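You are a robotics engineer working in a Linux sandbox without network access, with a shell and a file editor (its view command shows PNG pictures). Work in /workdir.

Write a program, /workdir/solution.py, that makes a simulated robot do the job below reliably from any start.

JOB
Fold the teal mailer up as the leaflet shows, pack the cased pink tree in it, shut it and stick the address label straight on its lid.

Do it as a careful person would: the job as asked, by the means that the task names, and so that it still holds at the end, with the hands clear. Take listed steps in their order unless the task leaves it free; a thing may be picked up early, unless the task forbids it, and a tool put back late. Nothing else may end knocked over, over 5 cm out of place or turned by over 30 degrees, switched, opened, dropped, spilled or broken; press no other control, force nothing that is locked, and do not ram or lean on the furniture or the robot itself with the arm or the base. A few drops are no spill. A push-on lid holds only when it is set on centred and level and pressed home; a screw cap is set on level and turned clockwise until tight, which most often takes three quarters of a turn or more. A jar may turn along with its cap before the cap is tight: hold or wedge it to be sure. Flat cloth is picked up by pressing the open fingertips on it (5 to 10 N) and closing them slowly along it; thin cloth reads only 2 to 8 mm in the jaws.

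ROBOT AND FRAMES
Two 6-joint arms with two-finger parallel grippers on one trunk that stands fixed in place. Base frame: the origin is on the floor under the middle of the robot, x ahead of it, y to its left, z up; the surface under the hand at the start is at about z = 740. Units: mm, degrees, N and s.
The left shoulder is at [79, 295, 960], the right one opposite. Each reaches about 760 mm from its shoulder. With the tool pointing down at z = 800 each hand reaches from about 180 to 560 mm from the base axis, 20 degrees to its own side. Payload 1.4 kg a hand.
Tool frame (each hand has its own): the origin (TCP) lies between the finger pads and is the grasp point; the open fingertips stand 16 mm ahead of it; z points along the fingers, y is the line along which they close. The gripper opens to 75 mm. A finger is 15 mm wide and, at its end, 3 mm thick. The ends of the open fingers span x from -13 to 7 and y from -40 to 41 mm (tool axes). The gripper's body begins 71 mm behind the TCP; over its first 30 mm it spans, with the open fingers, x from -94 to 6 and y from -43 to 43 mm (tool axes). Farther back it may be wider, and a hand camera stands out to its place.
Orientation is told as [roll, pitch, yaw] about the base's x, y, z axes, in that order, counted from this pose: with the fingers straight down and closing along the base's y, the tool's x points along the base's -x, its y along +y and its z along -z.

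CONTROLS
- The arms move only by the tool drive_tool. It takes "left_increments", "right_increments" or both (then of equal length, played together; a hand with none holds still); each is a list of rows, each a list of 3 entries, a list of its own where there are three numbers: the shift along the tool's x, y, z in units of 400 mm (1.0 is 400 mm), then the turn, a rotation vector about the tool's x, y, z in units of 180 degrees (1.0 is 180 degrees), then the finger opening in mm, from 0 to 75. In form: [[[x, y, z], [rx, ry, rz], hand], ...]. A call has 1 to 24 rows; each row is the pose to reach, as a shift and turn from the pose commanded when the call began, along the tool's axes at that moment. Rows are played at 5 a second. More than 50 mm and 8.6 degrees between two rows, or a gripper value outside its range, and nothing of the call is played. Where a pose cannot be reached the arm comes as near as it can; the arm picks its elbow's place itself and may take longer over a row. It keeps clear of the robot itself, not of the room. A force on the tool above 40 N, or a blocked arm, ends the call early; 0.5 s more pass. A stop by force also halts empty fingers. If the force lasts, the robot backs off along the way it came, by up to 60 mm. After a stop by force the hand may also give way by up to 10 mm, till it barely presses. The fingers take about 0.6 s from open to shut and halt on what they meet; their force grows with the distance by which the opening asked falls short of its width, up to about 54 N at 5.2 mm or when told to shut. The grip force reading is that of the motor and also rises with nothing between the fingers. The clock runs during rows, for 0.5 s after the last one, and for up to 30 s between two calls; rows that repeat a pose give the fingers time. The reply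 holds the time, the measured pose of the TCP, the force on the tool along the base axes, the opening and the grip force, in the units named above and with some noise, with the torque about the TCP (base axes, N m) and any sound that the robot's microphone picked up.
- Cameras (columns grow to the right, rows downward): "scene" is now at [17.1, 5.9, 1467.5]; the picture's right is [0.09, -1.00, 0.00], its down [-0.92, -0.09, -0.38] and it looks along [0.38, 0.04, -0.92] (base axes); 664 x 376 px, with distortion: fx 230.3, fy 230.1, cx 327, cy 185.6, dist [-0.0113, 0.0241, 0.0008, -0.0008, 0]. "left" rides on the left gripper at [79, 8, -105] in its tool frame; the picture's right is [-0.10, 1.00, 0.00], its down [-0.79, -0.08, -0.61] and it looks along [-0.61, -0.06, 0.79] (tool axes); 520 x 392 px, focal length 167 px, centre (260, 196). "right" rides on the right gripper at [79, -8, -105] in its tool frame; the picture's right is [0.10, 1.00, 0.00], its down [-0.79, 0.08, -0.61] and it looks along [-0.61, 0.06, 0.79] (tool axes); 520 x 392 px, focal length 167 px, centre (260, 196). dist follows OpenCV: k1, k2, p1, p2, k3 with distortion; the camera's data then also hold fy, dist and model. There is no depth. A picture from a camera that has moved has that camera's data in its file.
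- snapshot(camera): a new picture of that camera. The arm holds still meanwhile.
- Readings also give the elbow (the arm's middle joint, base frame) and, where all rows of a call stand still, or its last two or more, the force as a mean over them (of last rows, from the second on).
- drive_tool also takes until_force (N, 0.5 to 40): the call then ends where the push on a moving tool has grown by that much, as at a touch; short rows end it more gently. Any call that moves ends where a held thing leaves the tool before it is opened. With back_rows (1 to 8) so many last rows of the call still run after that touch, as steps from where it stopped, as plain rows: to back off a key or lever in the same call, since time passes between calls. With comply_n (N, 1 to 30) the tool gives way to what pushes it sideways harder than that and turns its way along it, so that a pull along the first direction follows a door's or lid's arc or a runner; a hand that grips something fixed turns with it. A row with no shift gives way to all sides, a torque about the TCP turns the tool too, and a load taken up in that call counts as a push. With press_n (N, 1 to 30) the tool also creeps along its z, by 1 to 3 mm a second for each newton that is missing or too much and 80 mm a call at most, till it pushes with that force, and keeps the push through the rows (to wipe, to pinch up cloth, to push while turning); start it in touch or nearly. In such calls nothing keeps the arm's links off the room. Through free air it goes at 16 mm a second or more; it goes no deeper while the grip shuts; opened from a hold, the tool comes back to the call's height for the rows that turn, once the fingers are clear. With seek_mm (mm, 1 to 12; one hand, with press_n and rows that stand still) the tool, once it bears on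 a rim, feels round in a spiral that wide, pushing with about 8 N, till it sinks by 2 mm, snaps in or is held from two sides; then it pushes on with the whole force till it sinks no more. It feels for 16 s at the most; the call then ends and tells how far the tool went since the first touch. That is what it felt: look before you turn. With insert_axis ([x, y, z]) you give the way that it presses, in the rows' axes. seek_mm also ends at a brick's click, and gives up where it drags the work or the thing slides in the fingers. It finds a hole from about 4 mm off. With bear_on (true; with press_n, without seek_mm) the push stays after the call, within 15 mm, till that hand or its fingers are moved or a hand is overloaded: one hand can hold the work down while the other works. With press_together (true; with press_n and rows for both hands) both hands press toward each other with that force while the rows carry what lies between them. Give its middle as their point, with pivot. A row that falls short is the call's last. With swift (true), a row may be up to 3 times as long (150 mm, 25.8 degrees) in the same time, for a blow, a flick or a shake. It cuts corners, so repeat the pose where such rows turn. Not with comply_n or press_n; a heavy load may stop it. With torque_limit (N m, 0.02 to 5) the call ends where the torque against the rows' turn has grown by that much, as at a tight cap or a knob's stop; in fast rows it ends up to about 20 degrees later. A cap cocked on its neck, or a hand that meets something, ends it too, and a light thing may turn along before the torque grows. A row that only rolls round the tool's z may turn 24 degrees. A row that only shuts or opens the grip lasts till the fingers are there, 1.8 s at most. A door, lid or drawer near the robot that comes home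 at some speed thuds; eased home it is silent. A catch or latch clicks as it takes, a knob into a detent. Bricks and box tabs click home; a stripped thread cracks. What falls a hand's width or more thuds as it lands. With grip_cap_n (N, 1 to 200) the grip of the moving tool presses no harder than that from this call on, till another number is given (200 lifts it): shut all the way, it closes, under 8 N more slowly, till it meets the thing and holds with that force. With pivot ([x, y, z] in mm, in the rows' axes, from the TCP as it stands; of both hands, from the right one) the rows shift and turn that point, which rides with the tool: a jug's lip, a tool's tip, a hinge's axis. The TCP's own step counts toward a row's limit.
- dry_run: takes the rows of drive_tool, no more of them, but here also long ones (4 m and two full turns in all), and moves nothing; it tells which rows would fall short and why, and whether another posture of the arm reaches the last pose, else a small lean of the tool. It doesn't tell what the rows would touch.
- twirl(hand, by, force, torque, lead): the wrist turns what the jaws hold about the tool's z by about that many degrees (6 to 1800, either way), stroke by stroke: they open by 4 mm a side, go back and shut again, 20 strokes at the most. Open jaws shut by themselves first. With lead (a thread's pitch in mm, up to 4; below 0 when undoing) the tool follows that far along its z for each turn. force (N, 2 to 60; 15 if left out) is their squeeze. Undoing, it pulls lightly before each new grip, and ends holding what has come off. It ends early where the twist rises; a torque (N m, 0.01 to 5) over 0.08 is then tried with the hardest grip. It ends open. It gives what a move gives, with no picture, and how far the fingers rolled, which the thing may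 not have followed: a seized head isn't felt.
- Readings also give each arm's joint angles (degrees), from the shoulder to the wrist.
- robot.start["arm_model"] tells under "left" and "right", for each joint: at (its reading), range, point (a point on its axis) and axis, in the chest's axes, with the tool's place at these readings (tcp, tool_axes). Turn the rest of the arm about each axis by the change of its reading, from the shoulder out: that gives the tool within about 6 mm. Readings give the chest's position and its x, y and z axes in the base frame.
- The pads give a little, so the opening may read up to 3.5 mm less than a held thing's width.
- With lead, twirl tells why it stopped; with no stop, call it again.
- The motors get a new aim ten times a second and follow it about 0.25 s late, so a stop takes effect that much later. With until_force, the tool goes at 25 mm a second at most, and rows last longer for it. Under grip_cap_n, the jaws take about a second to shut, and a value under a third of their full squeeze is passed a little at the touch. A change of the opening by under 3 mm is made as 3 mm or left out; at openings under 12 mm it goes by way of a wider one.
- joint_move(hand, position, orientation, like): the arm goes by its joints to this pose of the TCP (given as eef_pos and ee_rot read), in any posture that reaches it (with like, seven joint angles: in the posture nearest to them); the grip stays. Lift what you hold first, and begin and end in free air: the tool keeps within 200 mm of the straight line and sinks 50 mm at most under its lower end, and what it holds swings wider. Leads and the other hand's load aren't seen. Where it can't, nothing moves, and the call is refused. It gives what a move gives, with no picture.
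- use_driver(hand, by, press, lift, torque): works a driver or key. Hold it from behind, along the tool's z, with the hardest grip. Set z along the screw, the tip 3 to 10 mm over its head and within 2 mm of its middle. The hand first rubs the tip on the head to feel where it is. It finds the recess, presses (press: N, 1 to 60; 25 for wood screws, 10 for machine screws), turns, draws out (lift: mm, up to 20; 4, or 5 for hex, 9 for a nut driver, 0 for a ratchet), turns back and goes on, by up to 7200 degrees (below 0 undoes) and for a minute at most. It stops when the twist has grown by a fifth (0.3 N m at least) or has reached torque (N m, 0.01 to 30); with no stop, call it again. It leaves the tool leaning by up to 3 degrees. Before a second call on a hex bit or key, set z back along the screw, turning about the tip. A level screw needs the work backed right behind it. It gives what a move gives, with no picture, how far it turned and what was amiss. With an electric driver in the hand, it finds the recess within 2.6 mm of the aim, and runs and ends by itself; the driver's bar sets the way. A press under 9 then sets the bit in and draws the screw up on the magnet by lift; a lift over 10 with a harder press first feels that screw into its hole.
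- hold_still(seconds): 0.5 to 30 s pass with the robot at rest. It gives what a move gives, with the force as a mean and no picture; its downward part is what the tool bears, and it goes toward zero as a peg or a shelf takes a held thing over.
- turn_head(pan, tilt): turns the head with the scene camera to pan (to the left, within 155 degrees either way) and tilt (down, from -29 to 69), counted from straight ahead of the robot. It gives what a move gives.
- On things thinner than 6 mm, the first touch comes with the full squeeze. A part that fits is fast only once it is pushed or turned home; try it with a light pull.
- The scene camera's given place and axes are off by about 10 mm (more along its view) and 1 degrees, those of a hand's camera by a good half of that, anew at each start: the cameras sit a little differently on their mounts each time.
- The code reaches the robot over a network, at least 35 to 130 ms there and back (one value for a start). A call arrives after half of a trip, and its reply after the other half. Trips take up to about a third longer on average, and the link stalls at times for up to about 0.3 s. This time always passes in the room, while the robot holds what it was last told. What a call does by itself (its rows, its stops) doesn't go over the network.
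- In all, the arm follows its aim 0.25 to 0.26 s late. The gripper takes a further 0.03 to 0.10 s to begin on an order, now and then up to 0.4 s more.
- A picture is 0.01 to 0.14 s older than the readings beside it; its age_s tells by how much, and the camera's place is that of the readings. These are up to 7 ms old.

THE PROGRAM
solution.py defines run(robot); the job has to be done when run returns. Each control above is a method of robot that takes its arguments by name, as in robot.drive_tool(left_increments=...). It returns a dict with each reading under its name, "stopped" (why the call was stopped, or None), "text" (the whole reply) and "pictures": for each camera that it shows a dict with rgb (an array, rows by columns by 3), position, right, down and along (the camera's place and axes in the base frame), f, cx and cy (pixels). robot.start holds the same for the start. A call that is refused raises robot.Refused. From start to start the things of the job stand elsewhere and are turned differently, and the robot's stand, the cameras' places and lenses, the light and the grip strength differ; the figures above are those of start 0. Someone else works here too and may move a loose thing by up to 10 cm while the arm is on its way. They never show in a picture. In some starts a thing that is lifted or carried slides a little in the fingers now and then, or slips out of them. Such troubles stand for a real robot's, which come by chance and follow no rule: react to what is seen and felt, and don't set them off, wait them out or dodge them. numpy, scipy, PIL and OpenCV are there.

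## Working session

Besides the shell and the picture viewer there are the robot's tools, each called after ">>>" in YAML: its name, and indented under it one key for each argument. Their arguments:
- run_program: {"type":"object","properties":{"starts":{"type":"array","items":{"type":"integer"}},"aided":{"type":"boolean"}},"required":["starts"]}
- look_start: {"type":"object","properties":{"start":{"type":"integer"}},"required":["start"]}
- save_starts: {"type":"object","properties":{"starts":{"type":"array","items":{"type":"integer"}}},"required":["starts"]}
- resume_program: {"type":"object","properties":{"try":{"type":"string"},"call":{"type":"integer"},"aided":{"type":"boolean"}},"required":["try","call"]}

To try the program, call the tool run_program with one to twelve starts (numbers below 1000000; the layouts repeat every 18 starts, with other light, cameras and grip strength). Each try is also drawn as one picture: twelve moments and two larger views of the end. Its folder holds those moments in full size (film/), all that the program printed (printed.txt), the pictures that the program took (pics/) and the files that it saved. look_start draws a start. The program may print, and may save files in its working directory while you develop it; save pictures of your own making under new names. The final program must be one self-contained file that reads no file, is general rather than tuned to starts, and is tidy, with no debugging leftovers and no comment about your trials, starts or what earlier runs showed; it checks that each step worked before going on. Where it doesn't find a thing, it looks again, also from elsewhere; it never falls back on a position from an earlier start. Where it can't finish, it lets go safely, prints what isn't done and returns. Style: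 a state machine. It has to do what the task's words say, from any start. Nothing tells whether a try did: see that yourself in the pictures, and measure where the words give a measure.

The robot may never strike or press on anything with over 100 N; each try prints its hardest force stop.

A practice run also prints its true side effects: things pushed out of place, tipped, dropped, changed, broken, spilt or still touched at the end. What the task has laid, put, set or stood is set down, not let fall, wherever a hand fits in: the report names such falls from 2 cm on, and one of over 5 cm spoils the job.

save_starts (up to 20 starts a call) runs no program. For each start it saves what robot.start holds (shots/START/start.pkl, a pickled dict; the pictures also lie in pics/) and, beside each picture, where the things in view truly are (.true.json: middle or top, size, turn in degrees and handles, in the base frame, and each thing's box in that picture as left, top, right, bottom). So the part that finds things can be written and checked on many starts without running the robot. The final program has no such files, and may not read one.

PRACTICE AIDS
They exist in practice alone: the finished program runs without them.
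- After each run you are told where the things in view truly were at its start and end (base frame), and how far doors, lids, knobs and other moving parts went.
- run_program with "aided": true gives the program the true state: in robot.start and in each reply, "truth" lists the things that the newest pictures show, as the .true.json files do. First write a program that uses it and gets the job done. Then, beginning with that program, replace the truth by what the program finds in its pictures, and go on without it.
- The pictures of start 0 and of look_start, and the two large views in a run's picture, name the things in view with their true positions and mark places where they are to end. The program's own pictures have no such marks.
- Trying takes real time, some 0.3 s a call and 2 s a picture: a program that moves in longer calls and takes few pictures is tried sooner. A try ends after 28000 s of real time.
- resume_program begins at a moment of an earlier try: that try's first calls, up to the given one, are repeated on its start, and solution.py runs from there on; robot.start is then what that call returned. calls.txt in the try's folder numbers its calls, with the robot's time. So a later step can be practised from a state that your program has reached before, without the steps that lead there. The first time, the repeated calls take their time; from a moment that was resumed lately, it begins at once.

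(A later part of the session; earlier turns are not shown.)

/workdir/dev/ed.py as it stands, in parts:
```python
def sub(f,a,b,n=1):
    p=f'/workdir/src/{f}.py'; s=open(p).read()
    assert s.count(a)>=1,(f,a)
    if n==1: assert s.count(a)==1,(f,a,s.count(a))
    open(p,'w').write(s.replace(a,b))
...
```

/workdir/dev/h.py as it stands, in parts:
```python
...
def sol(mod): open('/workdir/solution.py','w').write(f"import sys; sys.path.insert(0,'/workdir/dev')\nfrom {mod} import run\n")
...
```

>>> run_program:
  starts: [7,25,43]
  aided: true

```text
start 7: the program ran to its end; ended at 86 s after 60 calls; force stops 0; side effects: post label is still touched; picture: runs/110_start7/film.png
truly, at the start (base frame, mm): teal mailer middle [450.0, 137.0, 741.0], turned 168.0 degrees; cased pink tree middle [419.0, 338.0, 760.0], turned 178.0 degrees; teal mailer inside top [450.0, 133.0, 743.0], turned 168.0 degrees; address label middle [310.0, -298.0, 815.0], turned -86.0 degrees; teal mailer right lid wing middle [318.0, -15.0, 741.0], turned to 0.0 degrees (shut 90.0, open 0.0); teal mailer right front ear middle [360.0, 245.0, 741.0], turned to -0.0 degrees (shut 90.0, open 0.0); teal mailer right wall top middle [304.0, 168.0, 741.0], turned to 0.0 degrees (shut 90.0, open 0.0); teal mailer right inner wall middle [273.0, 175.0, 741.0], turned to 0.0 degrees (shut 90.0, open 0.0); teal mailer right outer wall middle [335.0, 161.0, 741.0], turned to -0.0 degrees (shut 90.0, open 0.0); teal mailer right back ear middle [324.0, 75.0, 741.0], turned to 0.0 degrees (shut 90.0, open 0.0); yellow citrine tree middle [306.0, 425.0, 772.0], turned -90.0 degrees; teal mailer lid middle [414.0, -34.0, 741.0], turned to -0.0 degrees (shut 90.0, open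 0.0); blue sodalite tree middle [386.0, 425.0, 772.0], turned -90.0 degrees; teal mailer tuck flap middle [397.0, -115.0, 741.0], turned to -0.0 degrees (shut 90.0, open 0.0); teal mailer front wall middle [469.0, 223.0, 741.0], turned to 0.0 degrees (shut 90.0, open 0.0); teal mailer back wall middle [432.0, 51.0, 741.0], turned to -0.0 degrees (shut 90.0, open 0.0)
truly, at the end (base frame, mm): teal mailer middle [450.0, 137.0, 741.0], turned 168.0 degrees; cased pink tree middle [419.0, 338.0, 760.0], turned 178.0 degrees; teal mailer inside top [450.0, 133.0, 743.0], turned 168.0 degrees; address label middle [278.0, -304.0, 865.0], turned -86.0 degrees; label feeder middle [350.0, -295.0, 777.0], turned -86.0 degrees; yellow citrine tree middle [306.0, 425.0, 772.0], turned -90.0 degrees; blue sodalite tree middle [386.0, 425.0, 772.0], turned -90.0 degrees; purple amethyst tree middle [351.0, 485.0, 772.0], turned -90.0 degrees; orange carnelian tree middle [271.0, 485.0, 772.0], turned -90.0 degrees; stepped side middle [383.0, 551.0, 850.0], turned -90.0 degrees; green aventurine tree middle [436.0, 485.0, 772.0], turned -90.0 degrees; red garnet tree middle [471.0, 425.0, 772.0], turned -90.0 degrees; teal mailer tuck flap middle [397.0, -115.0, 741.0], turned to -0.0 degrees (shut 90.0, open 0.0); stepped side middle [383.0, 599.0, 850.0], turned -90.0 degrees; slotted block middle [384.0, 575.0, 750.0], turned -90.0 degrees; teal mailer right front ear middle [360.0, 245.0, 741.0], turned to -0.0 degrees (shut 90.0, open 0.0)
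truly, parts that move: teal mailer right lid wing turns from 90 (shut) to 0 (open) degrees: 0 at the start, 0 to 0 on the way, 0 at the end; teal mailer right front ear turns from 90 (shut) to 0 (open) degrees: -0 at the start, -0 to -0 on the way, -0 at the end; teal mailer right wall top turns from 90 (shut) to 0 (open) degrees: 0 at the start, 0 to 0 on the way, 0 at the end; teal mailer right inner wall turns from 90 (shut) to 0 (open) degrees: 0 at the start, 0 to 0 on the way, 0 at the end; teal mailer right outer wall turns from 90 (shut) to 0 (open) degrees: -0 at the start, -0 to -0 on the way, -0 at the end; teal mailer right back ear turns from 90 (shut) to 0 (open) degrees: 0 at the start, 0 to 0 on the way, 0 at the end; teal mailer lid turns from 90 (shut) to 0 (open) degrees: -0 at the start, -0 to -0 on the way, -0 at the end; teal mailer tuck flap turns from 90 (shut) to 0 (open) degrees: -0 at the start, -0 to -0 on the way, -0 at the end
0-16 [0] find where the cameras sit: True |  | box 450 137 -102 est 0 0 0 12s 149M
16-42 [1] survey the table: True |  | box 450 137 -102 est 452 150 -100 36s 377M
halt 42
slant 58 label [ 319.6 -287.6    5.7] [310.0, -298.0, 815.0]
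5.5604038928021 [[-84, 30, 32]]
before 51 [310.0, -298.0, 815.0] -86.0 0 [ 268.4 -293.1  820.9] 26.1
in 54 [310.0, -298.0, 815.0] -86.0 0 [ 292.3 -289.9  814.4] 26.1
shut 57 [316.0, -298.0, 827.0] -86.0 0 [ 298.3 -287.3  827.5] 0.4
up 60 [278.0, -304.0, 865.0] -86.0 61 [ 274.1 -291.7  891.4] 0.4

start 25: the program ran to its end; ended at 87 s after 60 calls; force stops 0; side effects: post label is still touched; picture: runs/110_start25/film.png
truly, at the start (base frame, mm): teal mailer middle [450.0, 137.0, 741.0], turned 168.0 degrees; cased pink tree middle [419.0, 338.0, 760.0], turned 178.0 degrees; teal mailer inside top [450.0, 133.0, 743.0], turned 168.0 degrees; address label middle [310.0, -298.0, 815.0], turned -86.0 degrees; teal mailer right lid wing middle [318.0, -15.0, 741.0], turned to 0.0 degrees (shut 90.0, open 0.0); teal mailer tuck flap middle [397.0, -115.0, 741.0], turned to -0.0 degrees (shut 90.0, open 0.0); teal mailer lid middle [414.0, -34.0, 741.0], turned to -0.0 degrees (shut 90.0, open 0.0); teal mailer right front ear middle [360.0, 245.0, 741.0], turned to -0.0 degrees (shut 90.0, open 0.0); blue sodalite tree middle [386.0, 425.0, 772.0], turned -90.0 degrees; yellow citrine tree middle [306.0, 425.0, 772.0], turned -90.0 degrees; teal mailer right back ear middle [324.0, 75.0, 741.0], turned to 0.0 degrees (shut 90.0, open 0.0); teal mailer right outer wall middle [335.0, 161.0, 741.0], turned to -0.0 degrees (shut 90.0, open 0.0); teal mailer right wall top middle [304.0, 168.0, 741.0], turned to 0.0 degrees (shut 90.0, open 0.0); red garnet tree middle [471.0, 425.0, 772.0], turned -90.0 degrees; teal mailer front wall middle [469.0, 223.0, 741.0], turned to 0.0 degrees (shut 90.0, open 0.0); teal mailer back wall middle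 [432.0, 51.0, 741.0], turned to -0.0 degrees (shut 90.0, open 0.0)
truly, at the end (base frame, mm): teal mailer middle [450.0, 137.0, 741.0], turned 168.0 degrees; cased pink tree middle [419.0, 338.0, 760.0], turned 178.0 degrees; teal mailer inside top [450.0, 133.0, 743.0], turned 168.0 degrees; address label middle [279.0, -305.0, 862.0], turned -88.0 degrees; label feeder middle [350.0, -295.0, 777.0], turned -86.0 degrees; yellow citrine tree middle [306.0, 425.0, 772.0], turned -90.0 degrees; blue sodalite tree middle [386.0, 425.0, 772.0], turned -90.0 degrees; purple amethyst tree middle [351.0, 485.0, 772.0], turned -90.0 degrees; orange carnelian tree middle [271.0, 485.0, 772.0], turned -90.0 degrees; stepped side middle [383.0, 551.0, 850.0], turned -90.0 degrees; green aventurine tree middle [436.0, 485.0, 772.0], turned -90.0 degrees; red garnet tree middle [471.0, 425.0, 772.0], turned -90.0 degrees; teal mailer tuck flap middle [397.0, -115.0, 741.0], turned to -0.0 degrees (shut 90.0, open 0.0); stepped side middle [383.0, 599.0, 850.0], turned -90.0 degrees; slotted block middle [384.0, 575.0, 750.0], turned -90.0 degrees; teal mailer right front ear middle [360.0, 245.0, 741.0], turned to -0.0 degrees (shut 90.0, open 0.0)
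truly, parts that move: teal mailer right lid wing turns from 90 (shut) to 0 (open) degrees: 0 at the start, 0 to 0 on the way, 0 at the end; teal mailer tuck flap turns from 90 (shut) to 0 (open) degrees: -0 at the start, -0 to -0 on the way, -0 at the end; teal mailer lid turns from 90 (shut) to 0 (open) degrees: -0 at the start, -0 to -0 on the way, -0 at the end; teal mailer right front ear turns from 90 (shut) to 0 (open) degrees: -0 at the start, -0 to -0 on the way, -0 at the end; teal mailer right back ear turns from 90 (shut) to 0 (open) degrees: 0 at the start, 0 to 0 on the way, 0 at the end; teal mailer right outer wall turns from 90 (shut) to 0 (open) degrees: -0 at the start, -0 to -0 on the way, -0 at the end; teal mailer right wall top turns from 90 (shut) to 0 (open) degrees: 0 at the start, 0 to 0 on the way, 0 at the end; teal mailer front wall turns from 90 (shut) to 0 (open) degrees: 0 at the start, 0 to 0 on the way, 0 at the end
0-16 [0] find where the cameras sit: True |  | box 450 137 -102 est 0 0 0 12s 149M
16-42 [1] survey the table: True |  | box 450 137 -102 est 452 151 -100 35s 377M
halt 42
slant 58 label [ 319.5 -286.7    5.7] [310.0, -298.0, 815.0]
5.228349408986361 [[-84, 30, 32]]
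before 51 [310.0, -298.0, 815.0] -86.0 0 [ 268.2 -292.1  821.2] 26.5
in 54 [310.0, -298.0, 815.0] -86.0 0 [ 292.2 -290.   814.6] 26.5
shut 57 [318.0, -297.0, 827.0] -89.0 0 [ 297.3 -283.8  830.7] 0.4
up 60 [279.0, -305.0, 862.0] -88.0 62 [ 273.8 -289.9  891.3] 0.4

start 43: the program ran to its end; ended at 86 s after 58 calls; force stops 0; side effects: post label is still touched; picture: runs/110_start43/film.png
truly, at the start (base frame, mm): teal mailer middle [450.0, 137.0, 741.0], turned 168.0 degrees; cased pink tree middle [419.0, 338.0, 760.0], turned 178.0 degrees; teal mailer inside top [450.0, 133.0, 743.0], turned 168.0 degrees; address label middle [310.0, -298.0, 815.0], turned -86.0 degrees; teal mailer right lid wing middle [318.0, -15.0, 741.0], turned to 0.0 degrees (shut 90.0, open 0.0); teal mailer right front ear middle [360.0, 245.0, 741.0], turned to -0.0 degrees (shut 90.0, open 0.0); teal mailer right inner wall middle [273.0, 175.0, 741.0], turned to 0.0 degrees (shut 90.0, open 0.0); teal mailer right wall top middle [304.0, 168.0, 741.0], turned to 0.0 degrees (shut 90.0, open 0.0); teal mailer right outer wall middle [335.0, 161.0, 741.0], turned to -0.0 degrees (shut 90.0, open 0.0); teal mailer right back ear middle [324.0, 75.0, 741.0], turned to 0.0 degrees (shut 90.0, open 0.0); yellow citrine tree middle [306.0, 425.0, 772.0], turned -90.0 degrees; blue sodalite tree middle [386.0, 425.0, 772.0], turned -90.0 degrees; teal mailer lid middle [414.0, -34.0, 741.0], turned to -0.0 degrees (shut 90.0, open 0.0); teal mailer tuck flap middle [397.0, -115.0, 741.0], turned to -0.0 degrees (shut 90.0, open 0.0); teal mailer front wall middle [469.0, 223.0, 741.0], turned to 0.0 degrees (shut 90.0, open 0.0); teal mailer back wall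 middle [432.0, 51.0, 741.0], turned to -0.0 degrees (shut 90.0, open 0.0)
truly, at the end (base frame, mm): teal mailer middle [450.0, 137.0, 741.0], turned 168.0 degrees; cased pink tree middle [419.0, 338.0, 760.0], turned 178.0 degrees; teal mailer inside top [450.0, 133.0, 743.0], turned 168.0 degrees; address label middle [282.0, -300.0, 854.0], turned -86.0 degrees; label feeder middle [350.0, -295.0, 777.0], turned -86.0 degrees; yellow citrine tree middle [306.0, 425.0, 772.0], turned -90.0 degrees; blue sodalite tree middle [386.0, 425.0, 772.0], turned -90.0 degrees; purple amethyst tree middle [351.0, 485.0, 772.0], turned -90.0 degrees; orange carnelian tree middle [271.0, 485.0, 772.0], turned -90.0 degrees; stepped side middle [383.0, 551.0, 850.0], turned -90.0 degrees; green aventurine tree middle [436.0, 485.0, 772.0], turned -90.0 degrees; red garnet tree middle [471.0, 425.0, 772.0], turned -90.0 degrees; teal mailer tuck flap middle [397.0, -115.0, 741.0], turned to -0.0 degrees (shut 90.0, open 0.0); stepped side middle [383.0, 599.0, 850.0], turned -90.0 degrees; slotted block middle [384.0, 575.0, 750.0], turned -90.0 degrees; teal mailer right front ear middle [360.0, 245.0, 741.0], turned to -0.0 degrees (shut 90.0, open 0.0)
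truly, parts that move: teal mailer right lid wing turns from 90 (shut) to 0 (open) degrees: 0 at the start, 0 to 0 on the way, 0 at the end; teal mailer right front ear turns from 90 (shut) to 0 (open) degrees: -0 at the start, -0 to -0 on the way, -0 at the end; teal mailer right inner wall turns from 90 (shut) to 0 (open) degrees: 0 at the start, 0 to 0 on the way, 0 at the end; teal mailer right wall top turns from 90 (shut) to 0 (open) degrees: 0 at the start, 0 to 0 on the way, 0 at the end; teal mailer right outer wall turns from 90 (shut) to 0 (open) degrees: -0 at the start, -0 to -0 on the way, -0 at the end; teal mailer right back ear turns from 90 (shut) to 0 (open) degrees: 0 at the start, 0 to 0 on the way, 0 at the end; teal mailer lid turns from 90 (shut) to 0 (open) degrees: -0 at the start, -0 to -0 on the way, -0 at the end; teal mailer tuck flap turns from 90 (shut) to 0 (open) degrees: -0 at the start, -0 to -0 on the way, -0 at the end
0-16 [0] find where the cameras sit: True |  | box 450 137 -102 est 0 0 0 12s 149M
16-41 [1] survey the table: True |  | box 450 137 -102 est 447 154 -100 34s 387M
halt 41
slant 65 label [ 318.8 -284.4    6. ] [310.0, -298.0, 815.0]
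8.03908648537137 [[-84, 15, 25]]
before 49 [310.0, -298.0, 815.0] -86.0 0 [ 269.6 -290.   820.8] 26.2
in 52 [310.0, -298.0, 815.0] -86.0 0 [ 290.2 -286.2  814.2] 26.2
shut 55 [310.0, -298.0, 818.0] -86.0 0 [ 285.  -286.4  816.7] 10.2
up 58 [282.0, -300.0, 854.0] -86.0 64 [ 272.8 -288.   890.2] 0.0
```

```bash
cd /workdir; ls runs/110_start7/pics | tail -18 | grep png; cat dev/mont.py; python3 dev/mont.py w/v.png 4 0.9 runs/110_start7/pics/0{50,53,56,59}_right.png runs/110_start43/pics/0{48,51,54,57}_right.png; grep -n "LABEL\b\|LABEL_" src/dd_room.py
```

```text
053_right.png
061_right.png
062_scene.png
064_right.png
065_scene.png
067_right.png
068_scene.png
070_right.png
071_scene.png
import sys,cv2,numpy as np,glob,os
# usage: mont.py out cols scale files...
def mont(out,cols,sc,files):
    ims=[]
    for f in files:
        im=cv2.imread(f) if isinstance(f,str) else f
        im=cv2.resize(im,None,fx=sc,fy=sc,interpolation=cv2.INTER_CUBIC if sc>1 else cv2.INTER_AREA)
        if isinstance(f,str): cv2.putText(im,os.path.basename(f)[:-4],(3,14),0,0.5,(0,255,255),1)
        ims.append(im)
    H=max(i.shape[0] for i in ims);W=max(i.shape[1] for i in ims)
    rows=(len(ims)+cols-1)//cols
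    o=np.zeros((rows*H,cols*W,3),np.uint8)
    for k,i in enumerate(ims): o[k//cols*H:k//cols*H+i.shape[0],k%cols*W:k%cols*W+i.shape[1]]=i
    cv2.imwrite(out,o)
if __name__=='__main__': mont(sys.argv[1],int(sys.argv[2]),float(sys.argv[3]),sys.argv[4:])
11:LABEL, LABEL_HEIGHT = np.array([86.0, 56.0]), 75.0
89:    return [('bright', 0.5, outline(*(LABEL / 2 - reach), LABEL_HEIGHT)),
90:            ('bright', -0.5, outline(*(LABEL / 2 + reach), LABEL_HEIGHT))]
99:FEEDER = Pattern(0.6, *label_edges(4), ('bright', 0.5, grid((-30, 0, 30), (-15, 15), [LABEL_HEIGHT])),
100:                 ('bright', -0.25, grid((58, 88), (-45, 0, 45), [LABEL_HEIGHT])),
101:                 ('bright', -0.25, grid((0, 30), (-45, 45), [LABEL_HEIGHT])),
102:                 ('teal', -1, outline(55, 40, LABEL_HEIGHT)))
103:LABEL_ON_FEEDER = Pattern(0.4, *label_edges(1.2), *label_edges(3))
105:LABEL_ON_LID = Pattern(0.8, ('teal', -1, outline(*(LABEL / 2 - 3), WALL)), ('teal', 1, outline(*(LABEL / 2 + 3), WALL)))[ WARN:0@0.008] global loadsave.cpp:275 findDecoder imread_('runs/110_start7/pics/050_right.png'): can't open/read file: check file path/integrity
Traceback (most recent call last):
  File "/workdir/dev/mont.py", line 15, in <module>
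    if __name__=='__main__': mont(sys.argv[1],int(sys.argv[2]),float(sys.argv[3]),sys.argv[4:])
                             ~~~~^^^^^^^^^^^^^^^^^^^^^^^^^^^^^^^^^^^^^^^^^^^^^^^^^^^^^^^^^^^^^^
  File "/workdir/dev/mont.py", line 7, in mont
    im=cv2.resize(im,None,fx=sc,fy=sc,interpolation=cv2.INTER_CUBIC if sc>1 else cv2.INTER_AREA)
cv2.error: OpenCV(4.12.0) /io/opencv/modules/imgproc/src/resize.cpp:4208: error: (-215:Assertion failed) !ssize.empty() in function 'resize'
```

View /workdir/w/v.png

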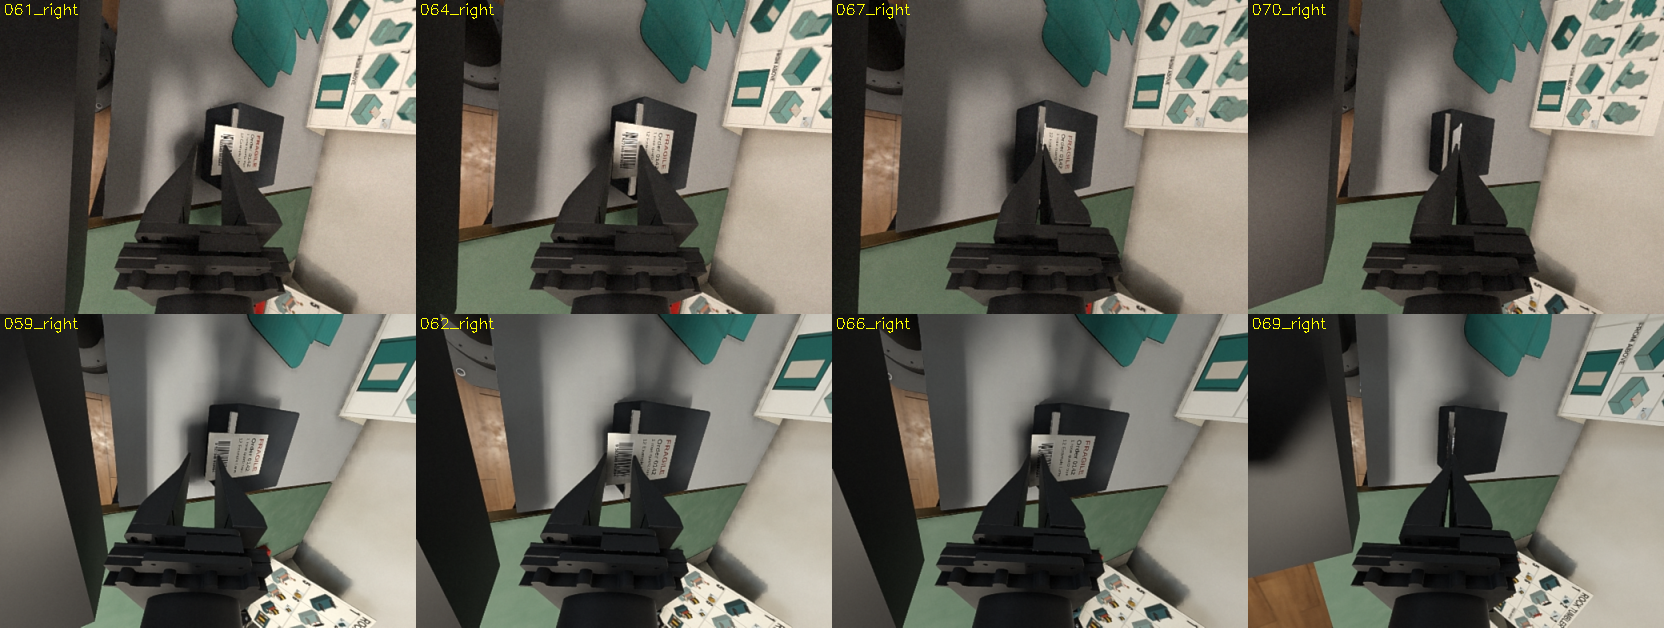

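```bash
cd /workdir/src; cat dd_room.py
```

```text
from contextlib import contextmanager
from functools import cached_property
from scipy import ndimage
from d_belief import *

# ---------------------------------------------------------------------------
# The other things on the table
# ---------------------------------------------------------------------------

CASE = np.array([100.0, 52.0, 41.0])
LABEL, LABEL_HEIGHT = np.array([86.0, 56.0]), 75.0


def outline(half_x, half_y, z, count=8):
    t = np.linspace(-0.9, 0.9, count)
    return np.vstack([grid(t * half_x, (-half_y, half_y), [z]), grid((-half_x, half_x), t * half_y, [z])])


class Tints:
    """Maps of how much each pixel of a picture has of a quality."""

    def __init__(self, view):
        self.view = view
        self.red, self.green, self.blue = np.moveaxis(view.rgb / np.maximum(view.light, 25)[..., None], 2, 0)

    @cached_property
    def pink(self):
        return np.clip(np.minimum(4 * (self.red - self.green), 8 * (self.blue - self.green) + 0.8), 0, 1)

    @cached_property
    def brown(self):
        return np.clip(np.minimum(3 * (self.red - self.blue) - 0.3, 8 * (self.green - self.blue)), 0, 1)

    @cached_property
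    def teal(self):
        return np.clip(4 * (np.minimum(self.green, self.blue) - self.red) - 0.4, 0, 1)

    @cached_property
    def gaudy(self):
        """Coloured, but neither teal nor green."""
        return np.clip(5 * (np.maximum(self.red, self.blue - 0.2) - np.minimum(self.green, self.blue)) - 0.8, 0, 1)

    @cached_property
    def bright(self):
        """The logarithm of the brightness; teal does not count as dark."""
        return np.log(self.view.light + 1.5 * np.maximum(self.view.teal - 8, 0) + 10)

    @cached_property
    def dark(self):
        return np.clip(2.2 - 4 * self.view.rgb.max(2) / np.percentile(self.view.light, 65), 0, 1)

    @cached_property
    def line(self):
        """Darker than both its sides."""
        around = cv2.morphologyEx(self.view.light, cv2.MORPH_CLOSE, np.ones((7, 7), np.uint8))
        return np.clip(2 * (1 - self.view.light / np.maximum(around, 20)), 0, 1)


class Pattern:
    """How a thing looks: parts of (tint, weight, points in its frame), and the score that makes it sure."""

    def __init__(self, enough, *parts):
        self.enough, self.parts = enough, parts

    def score(self, tints, camera, poses):
        total = 0
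        for tint, weight, points in self.parts:
            pixels = tints.view.project(camera, carry(poses, points))
            values = ndimage.map_coordinates(getattr(tints, tint), pixels.T[::-1], order=1, mode='nearest')
            total = total + weight * values.mean(0) - (~tints.view.shows(pixels, 0)).mean(-1) * 0.3
        return total

    def find(self, tints, camera, spots, step=(8, 8, 10)):
        """The best pose on the table near any of the spots (x, y, yaw), or None."""
        if not len(spots):
            return None
        scores = np.concatenate([self.score(tints, camera, on_table(*part.T))
                                 for part in np.array_split(spots, 1 + len(spots) // 5000)])
        best = spots[np.argsort(scores)[-36:]]
        around = grid(*3 * [(0, -1, 1)]) * step
        for scale in np.repeat((0.5, 0.25, 0.12, 0.05), 3):
            tries = best[:, None] + scale * around
            scores = self.score(tints, camera, on_table(*tries.reshape(-1, 3).T)).reshape(len(best), -1)
            best = tries[np.arange(len(best)), scores.argmax(1)]
        return on_table(*best[scores.max(1).argmax()]) if scores.max() > self.enough else None


def label_edges(reach):
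    return [('bright', 0.5, outline(*(LABEL / 2 - reach), LABEL_HEIGHT)),
            ('bright', -0.5, outline(*(LABEL / 2 + reach), LABEL_HEIGHT))]


TREE = Pattern(1.0, ('pink', 0.8, grid((14, 24, 34), (-10, 0, 10), [24])),
               ('brown', 0.8, grid((-37, -31), (-10, 0, 10), [22])), ('line', 1.2, outline(48.5, 24.5, 3, 12)),
               ('gaudy', -1.5, outline(62, 40, 20)), ('gaudy', -0.7, grid((-15, -5), (-14, 14), [22])))
TREE_NEARBY = Pattern(0.9, *TREE.parts[:2], ('gaudy', -1.5, outline(56, 32, 0)),
                      *[('dark', 1.2, outline(49.5, 25.5, z, 12)) for z in (2, 6)],
                      *[('dark', -0.87, outline(*size, 12)) for size in ((52, 28, -2), (46, 22, 11), (54, 30, 10))])
FEEDER = Pattern(0.6, *label_edges(4), ('bright', 0.5, grid((-30, 0, 30), (-15, 15), [LABEL_HEIGHT])),
                 ('bright', -0.25, grid((58, 88), (-45, 0, 45), [LABEL_HEIGHT])),
                 ('bright', -0.25, grid((0, 30), (-45, 45), [LABEL_HEIGHT])),
                 ('teal', -1, outline(55, 40, LABEL_HEIGHT)))
LABEL_ON_FEEDER = Pattern(0.4, *label_edges(1.2), *label_edges(3))
TREE_IN_MAILER = Pattern(0.5, *TREE.parts[:2])
LABEL_ON_LID = Pattern(0.8, ('teal', -1, outline(*(LABEL / 2 - 3), WALL)), ('teal', 1, outline(*(LABEL / 2 + 3), WALL)))
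LEAFLET = Pattern(0.6, ('bright', 1, grid([5], np.linspace(-200, 200, 21), [3])),
                  ('bright', -1, grid([-6], np.linspace(-200, 200, 21), [0])),
                  ('teal', 0.4, grid((30, 40), (90, 105, 120), [45])),
                  ('teal', 0.4, grid((25, 45), (-65, -85, -140), [45])),
                  ('teal', -2, grid((-5, 5), np.linspace(-200, 200, 21), [3])),
                  ('teal', -1, grid((30, 40), (-190, -20, 20, 190), [45])))


def block(pose, low, high):
    """The planes that bound a box."""
    return np.c_[np.vstack([np.eye(3), -np.eye(3)]), np.r_[-np.array(high), low]] @ inv(pose)


def find_tree(view, camera):
    tints, cells = Tints(view), grid(np.arange(150, 800, 7.0), np.arange(-450, 560, 7.0), [TABLE + 24])
    pixels = view.project(camera, cells)
    seen = view.shows(pixels) & (apply(inv(camera), cells)[:, 2] > 20)
    crowns = cells[seen & (sample(cv2.blur(tints.pink, (5, 5)), pixels[None])[0] > 0.3), None]
    yaws = np.arange(0, 360, 10)
    return TREE.find(tints, camera, vec(crowns[..., 0] - 24 * cosd(yaws), crowns[..., 1] - 24 * sind(yaws),
                                        yaws).reshape(-1, 3))


def find_feeder(view, camera):
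    return FEEDER.find(Tints(view), camera, grid(np.arange(220, 760, 10.0), np.arange(-520, 520, 10.0),
                                                 np.arange(-60, 61, 15)))


def find_leaflet(view, camera):
    return LEAFLET.find(Tints(view), camera, grid(np.arange(520, 860, 6.0), np.arange(-240, 241, 20.0),
                                                  np.arange(-30, 31, 2)), (6, 20, 2))


FINDERS = {'tree': find_tree, 'feeder': find_feeder, 'leaflet': find_leaflet}


class Room:
    """What stands on the table, from a picture of the scene. Things that were not found are None."""

    CELL, daring = 4.0, 0
    AXES = np.arange(0, 900, CELL), np.arange(-800, 800, CELL)

    def __init__(self, view, camera):
        tints = Tints(view)
        self.tree, self.feeder, self.leaflet = (find(view, camera) for find in FINDERS.values())
        xs, ys = self.AXES
        cells = grid(xs, ys, [TABLE]).reshape(len(xs), len(ys), 3)
        brown, teal, gaudy = (top_view(view, camera, image, cells)[0] for image in (tints.brown, tints.teal, tints.gaudy))
        middle = (abs(cells[..., 1]) < 300) & (teal < 0.3)
        floor = ((brown > 0.3) & middle).sum(1) > 0.6 * middle.sum(1)
        self.edge = max([185.0, *xs[floor & (xs < 450)]])
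        clutter = (gaudy > 0.3) & (cells[..., 0] > self.edge + 8) & (cells[..., 0] < 760)
        if self.tree is not None:
            clutter &= (abs(apply(inv(self.tree), cells)[..., :2]) > CASE[:2] / 2 + 22).any(-1)
        low = ndimage.binary_opening(ndimage.binary_closing(clutter, np.ones((2, 2))), np.ones((5, 5)))
        tall = ndimage.binary_opening(clutter & (brown > 0.3), np.ones((16, 12)))
        self.clutter = [(self.CELL * ndimage.distance_transform_edt(~mask) - 4, TABLE + height)
                        for mask, height in ((low, 68), (tall, 220)) if mask.any()]

    @contextmanager
    def without(self, name, daring=0):
        """A thing that a hand goes for is no obstacle meanwhile. The others are drawn generously, so a daring hand
        may come that much nearer to them."""
        pose, self.daring = getattr(self, name), daring
        setattr(self, name, None)
        try:
            yield pose
        finally:
            setattr(self, name, pose)
            self.daring = 0

    def obstacles(self, points):
        """Distance of points from the things on the table."""
        bodies = []
        if self.feeder is not None:
            bodies += [block(self.feeder, (-22, -60, 0), (102, 60, 77)), block(self.feeder, (-45, -30, 68), (0, 30, 77))]
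        if self.leaflet is not None:
            bodies.append(block(self.leaflet @ spin(0, 33, 0), (-3, -230, -99), (300, 230, 420)))
        if self.tree is not None:
            bodies.append(block(self.tree, (-52, -28, 0), (52, 28, 42)))
        result = np.full(points.shape[:-1], 999.0)
        for planes in bodies:
            result = np.minimum(result, beyond(planes, points))
        i, j = ((points[..., k] - axis[0]).clip(0, np.ptp(axis)) / self.CELL + 0.5 for k, axis in enumerate(self.AXES))
        for field, top in self.clutter:
            beside = field[i.astype(int), j.astype(int)].clip(0)
            result = np.minimum(result, np.sqrt(beside ** 2 + (points[..., 2] - top).clip(0) ** 2))
        return result + self.daring
```

```bash
cd /workdir; ls runs/110_start43/pics | grep right.png | tail -4; python3 dev/mont.py w/v.png 4 0.8 $(ls runs/110_start7/pics/*_right.png | tail -4) $(ls runs/110_start43/pics/*_right.png | tail -4)
```

```text
059_right.png
062_right.png
066_right.png
069_right.png
```

View /workdir/w/v.png

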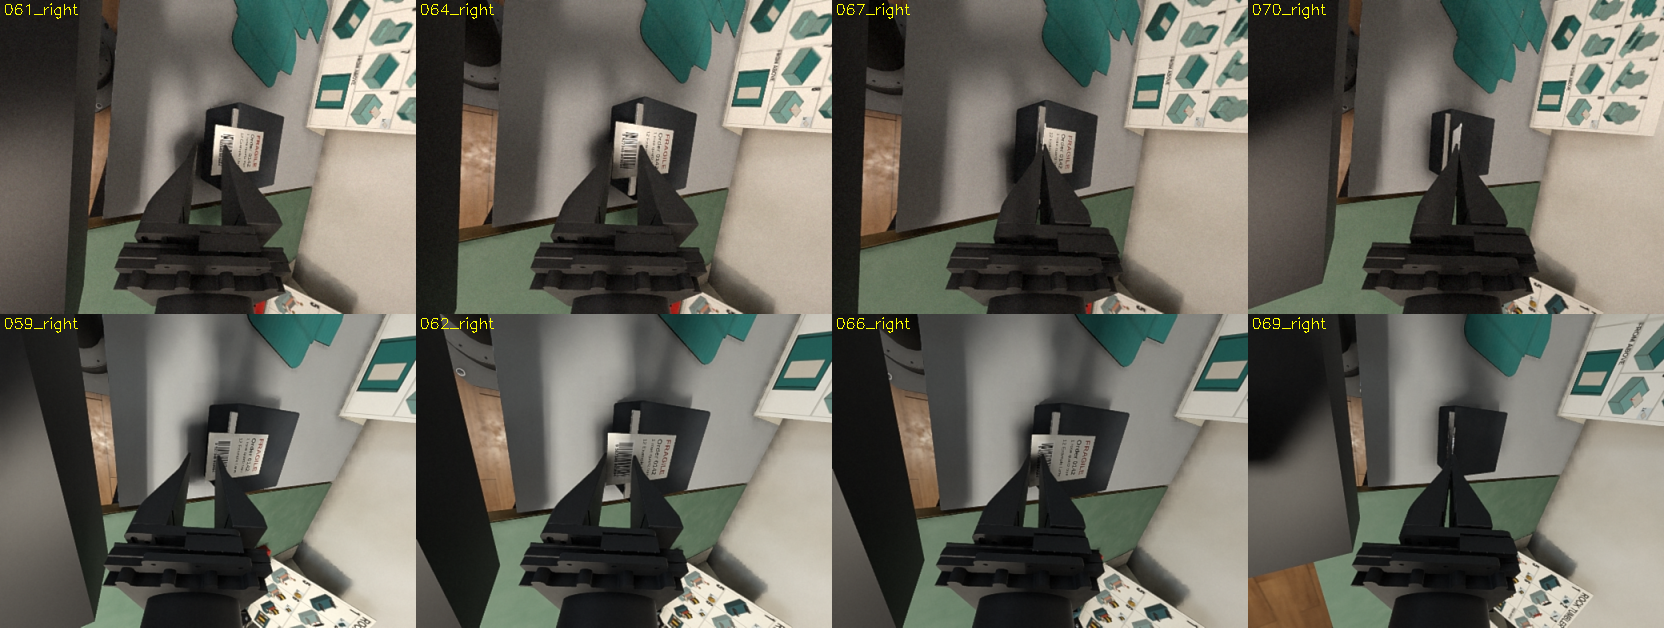

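```bash
cd /workdir/dev; export OMP_NUM_THREADS=1 OPENBLAS_NUM_THREADS=1; python3 -c "
from ed import *
sub('k_label','bias=slant / 15 + slope / 15 + abs(pitch) / 30','bias=(slant / 30) ** 2 + slope / 15 + abs(pitch) / 30')
import h; h.sol('job')"; cat ../solution.py; cat ../src/f_plan.py
```

```text
import sys; sys.path.insert(0,'/workdir/dev')
from job import run
from copy import copy
from e_body import *

# ---------------------------------------------------------------------------
# Choosing how a hand is turned. Paths are written for the mailer's left side, in its
# frame; for the right side they are mirrored.
# ---------------------------------------------------------------------------

MIRROR = {'left': np.eye(4), 'right': np.diag([1.0, -1.0, 1.0, 1.0])}
SAME_SIDE = {'left': np.arange(len(PANELS)),
             'right': np.array([INDEX[' '.join(OTHER.get(word, word) for word in p.name.split())] for p in PANELS])}
FINGER_DEPTH = np.tile(16 - FINGER_BALLS[:, 2], 2)
ROOM_NEEDED = np.r_[np.interp(FINGER_DEPTH, (3, 11, 22, 68), (-3, -1.5, 0, 4)), np.full(len(BODY_BALLS), 6),
                    np.full(sum(map(len, ARM_BALLS)), 12)]
ARM_ROOM = (RADII + ROOM_NEEDED)[HAND_BALLS:]
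LID_PANELS = [panel for panel, rides in zip(PANELS, RIDES_ON) if rides[INDEX['lid']]]
TIP_CORNERS = np.array([(x, y, 16.0) for x in (-8, 6) for y in (-1.7, 1.7)])
TURNS = np.array([posed((0, 0, 0), yaw, pitch, roll, at=np.zeros(3))
                  for yaw in range(-180, 180, 15) for pitch in range(-60, 61, 10) for roll in range(-60, 61, 10)
                  if np.hypot(pitch, roll) < 66])


def mirrored(side, poses):
    return MIRROR[side] @ poses @ MIRROR[side]


def pressing(newtons):
    return np.array([0.0, 0.0, -newtons])


def creased(folds, **angles):
    folds = folds.copy()
    for name, angle in angles.items():
        folds[INDEX[name.replace('_', ' ')]] = angle
    return folds


def frame_of(name, folds):
    return folded(folds)[INDEX[name]]


def poking(point, direction, turns=TURNS):
    """Poses of a shut hand, turned every way, whose foremost corner touches a point."""
    corners = carry(turns, TIP_CORNERS)
    depth = corners @ direction
    weight = np.exp(depth - depth.max(-1, keepdims=True))
    middle = (corners * weight[..., None]).sum(-2) / weight.sum(-1, keepdims=True)
    return shift(point - middle - (depth.max(-1) - middle @ direction)[..., None] * direction) @ turns


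def crowding(spare):
    return np.exp(-np.maximum(spare, -30) / 3)


class Sweep:
    """The rims of the panels that move as the creases go through some states, at every moment of the way."""

    CELL, MARGIN = 4.0, 16

    def __init__(self, states):
        self.moves = RIDES_ON @ np.ptp(states, axis=0) > 0
        way, chosen = np.r_[0, np.cumsum(abs(np.diff(states, axis=0)).max(1))], self.moves[RIM_PANEL]
        moments = vec(*[np.interp(np.arange(0, way[-1] + 1.5, 1.5), way, angles) for angles in states.T])
        self.points = np.array([apply(folded(folds)[RIM_PANEL[chosen]], RIM[chosen] + (0, 0, CARD / 2))
                                for folds in moments])
        self.low = self.points.min((0, 1), initial=0) - self.CELL * self.MARGIN

    @cached_property
    def field(self):
        cells = np.rint((self.points.reshape(-1, 3) - self.low) / self.CELL).astype(int)
        empty = np.ones(cells.max(0) + self.MARGIN + 1, bool)
        empty[tuple(cells.T)] = False
        return (self.CELL * ndimage.distance_transform_edt(empty) - CARD / 2).astype(np.float32)

    def distance(self, points):
        cells = np.moveaxis((points - self.low) / self.CELL, -1, 0)
        return ndimage.map_coordinates(self.field, cells, order=1, mode='nearest')


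class Path:
    """Stages of a move, each with the poses that the tool could take (its ways), its opening and the crease
    angles. After the first, the fingers may touch the panels named. A snug path may come that much nearer to the
    card. A free path may change from one way to another. Where the hand presses down, it also exerts the force
    `shove`. A hand that holds the mailer keeps clear, at its last stage, of the sweep that the other hand causes,
    and takes the share `lever` of that hand's push."""

    def __init__(self, stages, touching=(), free=False, bias=0.0, contact=TIP, press=0, shove=(0, 0, 0), sweep=None,
                 snug=0, lever=1):
        poses, gaps, folds = zip(*stages)
        self.poses = np.array(np.broadcast_arrays(*poses)).reshape(len(stages), -1, 4, 4)
        self.gaps, self.folds = np.array(gaps, float), np.array(folds)
        self.touching, self.free, self.contact = touching, free, contact
        self.press, self.presses = np.max(press), np.broadcast_to(press, len(stages))
        self.shove, self.sweep, self.lever, self.renew = np.array(shove, float), sweep, lever, None
        self.crease = np.ptp(self.folds, axis=0).argmax()
        self.slack, self.cost = np.full((2, *self.poses.shape[:2]), -99.0)
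        needed = (RADII + ROOM_NEEDED)[:HAND_BALLS]
        for i, (poses, gap, folds) in enumerate(zip(self.poses, self.gaps, self.folds)):
            centres = hand_balls(poses, gap)
            ways = np.flatnonzero((centres[..., 2] - needed).min(1) > -3)
            centres = centres[ways]
            card = card_distance(folded(folds), centres) + snug
            card[[INDEX[name] for name in touching if i], :, :FINGERS] = 99
            spare = np.minimum(card.min(0), np.minimum(centres[..., 2], self.off_sweep(i, centres)))
            self.slack[i, ways], self.cost[i, ways] = (spare - needed).min(1), crowding(spare - needed).sum(1)
        self.cost += bias
        if not free:
            self.slack[:] = self.slack.min(0)

    def part(self, stages):
        part = copy(self)
        for name in ('poses', 'gaps', 'folds', 'presses', 'slack', 'cost'):
            setattr(part, name, getattr(self, name)[stages].copy())
        return part

    def off_sweep(self, i, points):
        return self.sweep.distance(points) if self.sweep and i == len(self.folds) - 1 else 99

    def surroundings(self, body, hand, side, boxes, i, ways):
        """Joint angles, their margins, the arm's balls and their spare room, for ways of a stage."""
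        q, gap = body.belief.joints(hand, boxes @ mirrored(side, self.poses[i, ways])), self.gaps[i]
        margin = joint_margin(q) - 4
        reached = margin > -3
        centres = body.belief.balls(hand, q[reached], gap)[0]
        spare = np.minimum(body.room.obstacles(centres) - np.maximum(ROOM_NEEDED, 5),
                           beyond(PLATE, centres) - ROOM_NEEDED) - RADII
        local = carry(np.broadcast_to(MIRROR[side] @ inv(boxes), (len(q), 4, 4))[reached], centres[:, HAND_BALLS:])
        spare[:, HAND_BALLS:] = np.minimum(spare[:, HAND_BALLS:], self.off_sweep(i, local) - ARM_ROOM)
        command = q[reached]
        if self.presses[i]:
            force = pressing(self.presses[i]) + (boxes @ MIRROR[side])[..., :3, :3] @ self.shove
            command = loaded(hand, command, TIP, np.broadcast_to(force, (len(q), 3))[reached])
            margin[reached] = np.minimum(margin[reached], joint_margin(command) - 3)
        spare = np.minimum(spare, off_trunk(arm_balls(hand, command, gap)[0]) - RADII - BERTH)
        return q, margin, reached, centres, local, spare

    def leeway(self, body, hand, side, boxes):
        """Roughly, how much room (up to 12) the joints and the surroundings leave for each of many poses of the mailer."""
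        def room(i, which, ways):
            _, margin, reached, _, arm, spare = self.surroundings(body, hand, side, boxes[which], i, ways)
            card = card_distance(folded(self.folds[i]), arm[:, -3:], LID_PANELS).min(0)
            spare[:, -3:] = np.minimum(spare[:, -3:], card - ARM_ROOM[-3:])
            margin[reached] = np.minimum(margin[reached], spare.min(-1, initial=99) / 2)
            return margin

        stages = np.unique(np.rint(np.r_[np.linspace(0, len(self.poses) - 1, 5), 1, self.presses.argmax(),
                                         self.folds.sum(1).argmax()]))
        limit = np.full(len(boxes), 12.0)
        for group in stages.astype(int).reshape((-1, 1) if self.free else (1, -1))[::-1]:
            ways = np.flatnonzero(self.slack[group[0]] >= 0)
            ways, best = ways[::1 + len(ways) // 70], np.zeros(len(boxes))
            for batch in (ways[k::5] for k in range(5)):
                which, way = grid(np.flatnonzero(best < limit), batch).astype(int).T
                margin = limit[which]
                for i in group:
                    hopeful = margin > best[which]
                    which, way, margin = which[hopeful], way[hopeful], margin[hopeful]
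                    for first in range(0, len(which), 5000):
                        part = slice(first, first + 5000)
                        margin[part] = np.minimum(margin[part], room(i, which[part], way[part]))
                np.maximum.at(best, which, margin)
            limit = best
        return limit


class Plan:
    """The best way along a path for a hand and a pose of the mailer; its slack is below 0 where it is too tight."""

    def __init__(self, body, hand, side, path, box, others):
        self.hand, self.side, self.path, self.belief, self.holder = hand, side, path, body.belief, None
        self.slack, self.cost, self.slacks = -99.0, 1e6, np.full(path.slack.shape[1], -99.0)
        slack, cost = np.full(path.slack.shape, -99.0), np.full(path.slack.shape, 1e6)
        q = np.zeros(slack.shape + (6,))
        for i, box in enumerate(np.broadcast_to(box, (len(slack), 4, 4))):
            ways = np.flatnonzero((path.slack[i] > -3) & (path.free or slack[:i].min(0, initial=0) > -3))
            q[i, ways], margin, reached, centres, arm, spare = path.surroundings(body, hand, side, box, i, ways)
            ways, margin = ways[reached], margin[reached]
            if not len(ways):
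                return
            other = ball_distance(centres, *(others[i] if isinstance(others, list) else others))
            spare = np.minimum(spare, other - 10 - RADII - ROOM_NEEDED)
            card = card_distance(folded(path.folds[i]), arm).min(0)
            spare[:, HAND_BALLS:] = np.minimum(spare[:, HAND_BALLS:], card - ARM_ROOM)
            slack[i, ways] = np.minimum(np.minimum(spare.min(1), margin), path.slack[i, ways])
            cost[i, ways] = (path.cost[i, ways] + crowding(spare).sum(1) + crowding(spare.min(1) / 5)
                             + crowding(margin) + 3 * crowding(margin / 2.7)
                             + (slack[i, ways] < 0) * (30 - 40 * slack[i, ways]))
        for pose in body.shunned:
            cost += 3 * np.exp(-(norm(rotvec(inv(pose) @ mirrored(side, path.poses[1]))) / 12) ** 2)
        self.ways = self.smoothest(cost) if path.free else np.full(len(cost), cost.sum(0).argmin())
        stages = np.arange(len(cost))
        self.local, self.q = mirrored(side, path.poses[stages, self.ways]), q[stages, self.ways]
        self.contact = apply(MIRROR[side], np.broadcast_to(path.contact, (cost.shape[1], 3))[self.ways[-1]])
        self.slack, self.cost, self.slacks = slack[stages, self.ways].min(), cost[stages, self.ways].mean(), slack.min(0)
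        if norm(rotvec(inv(self.local[:-1]) @ self.local[1:])).max() > 45 and path.free:
            self.slack = -99.0

    def smoothest(self, cost):
        """The cheapest sequence of ways that turns little from stage to stage."""
        kept = np.argsort(cost, 1)[:, :500]
        turns = [self.path.poses[i, ways, :3, :3].reshape(-1, 9) for i, ways in enumerate(kept)]
        total, back = cost[0, kept[0]], []
        for i in range(1, len(cost)):
            angle = np.degrees(np.arccos(np.clip((turns[i] @ turns[i - 1].T - 1) / 2, -1, 1)))
            sums = total + (angle / 12) ** 2 + 1e3 * (angle > 27)
            back.append(sums.argmin(1))
            total = sums.min(1) + cost[i, kept[i]]
        choice = [total.argmin()]
        for link in back[::-1]:
            choice.append(link[choice[-1]])
        return kept[np.arange(len(cost)), choice[::-1]]

    def refresh(self):
        """Keep the way, but follow the creases as they are now believed to stand."""
        if self.path.renew:
            path = self.path.renew(self.belief.folds[SAME_SIDE[self.side]])
            self.local = mirrored(self.side, path.poses[np.arange(len(self.ways)), self.ways])

    @property
    def poses(self):
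        """The poses in the room, for the place where the mailer is now believed to be."""
        return self.belief.box @ self.local

    def balls(self):
        """The arm's balls at each stage."""
        return [self.belief.balls(self.hand, q, gap) for q, gap in zip(self.q, self.path.gaps)]
```

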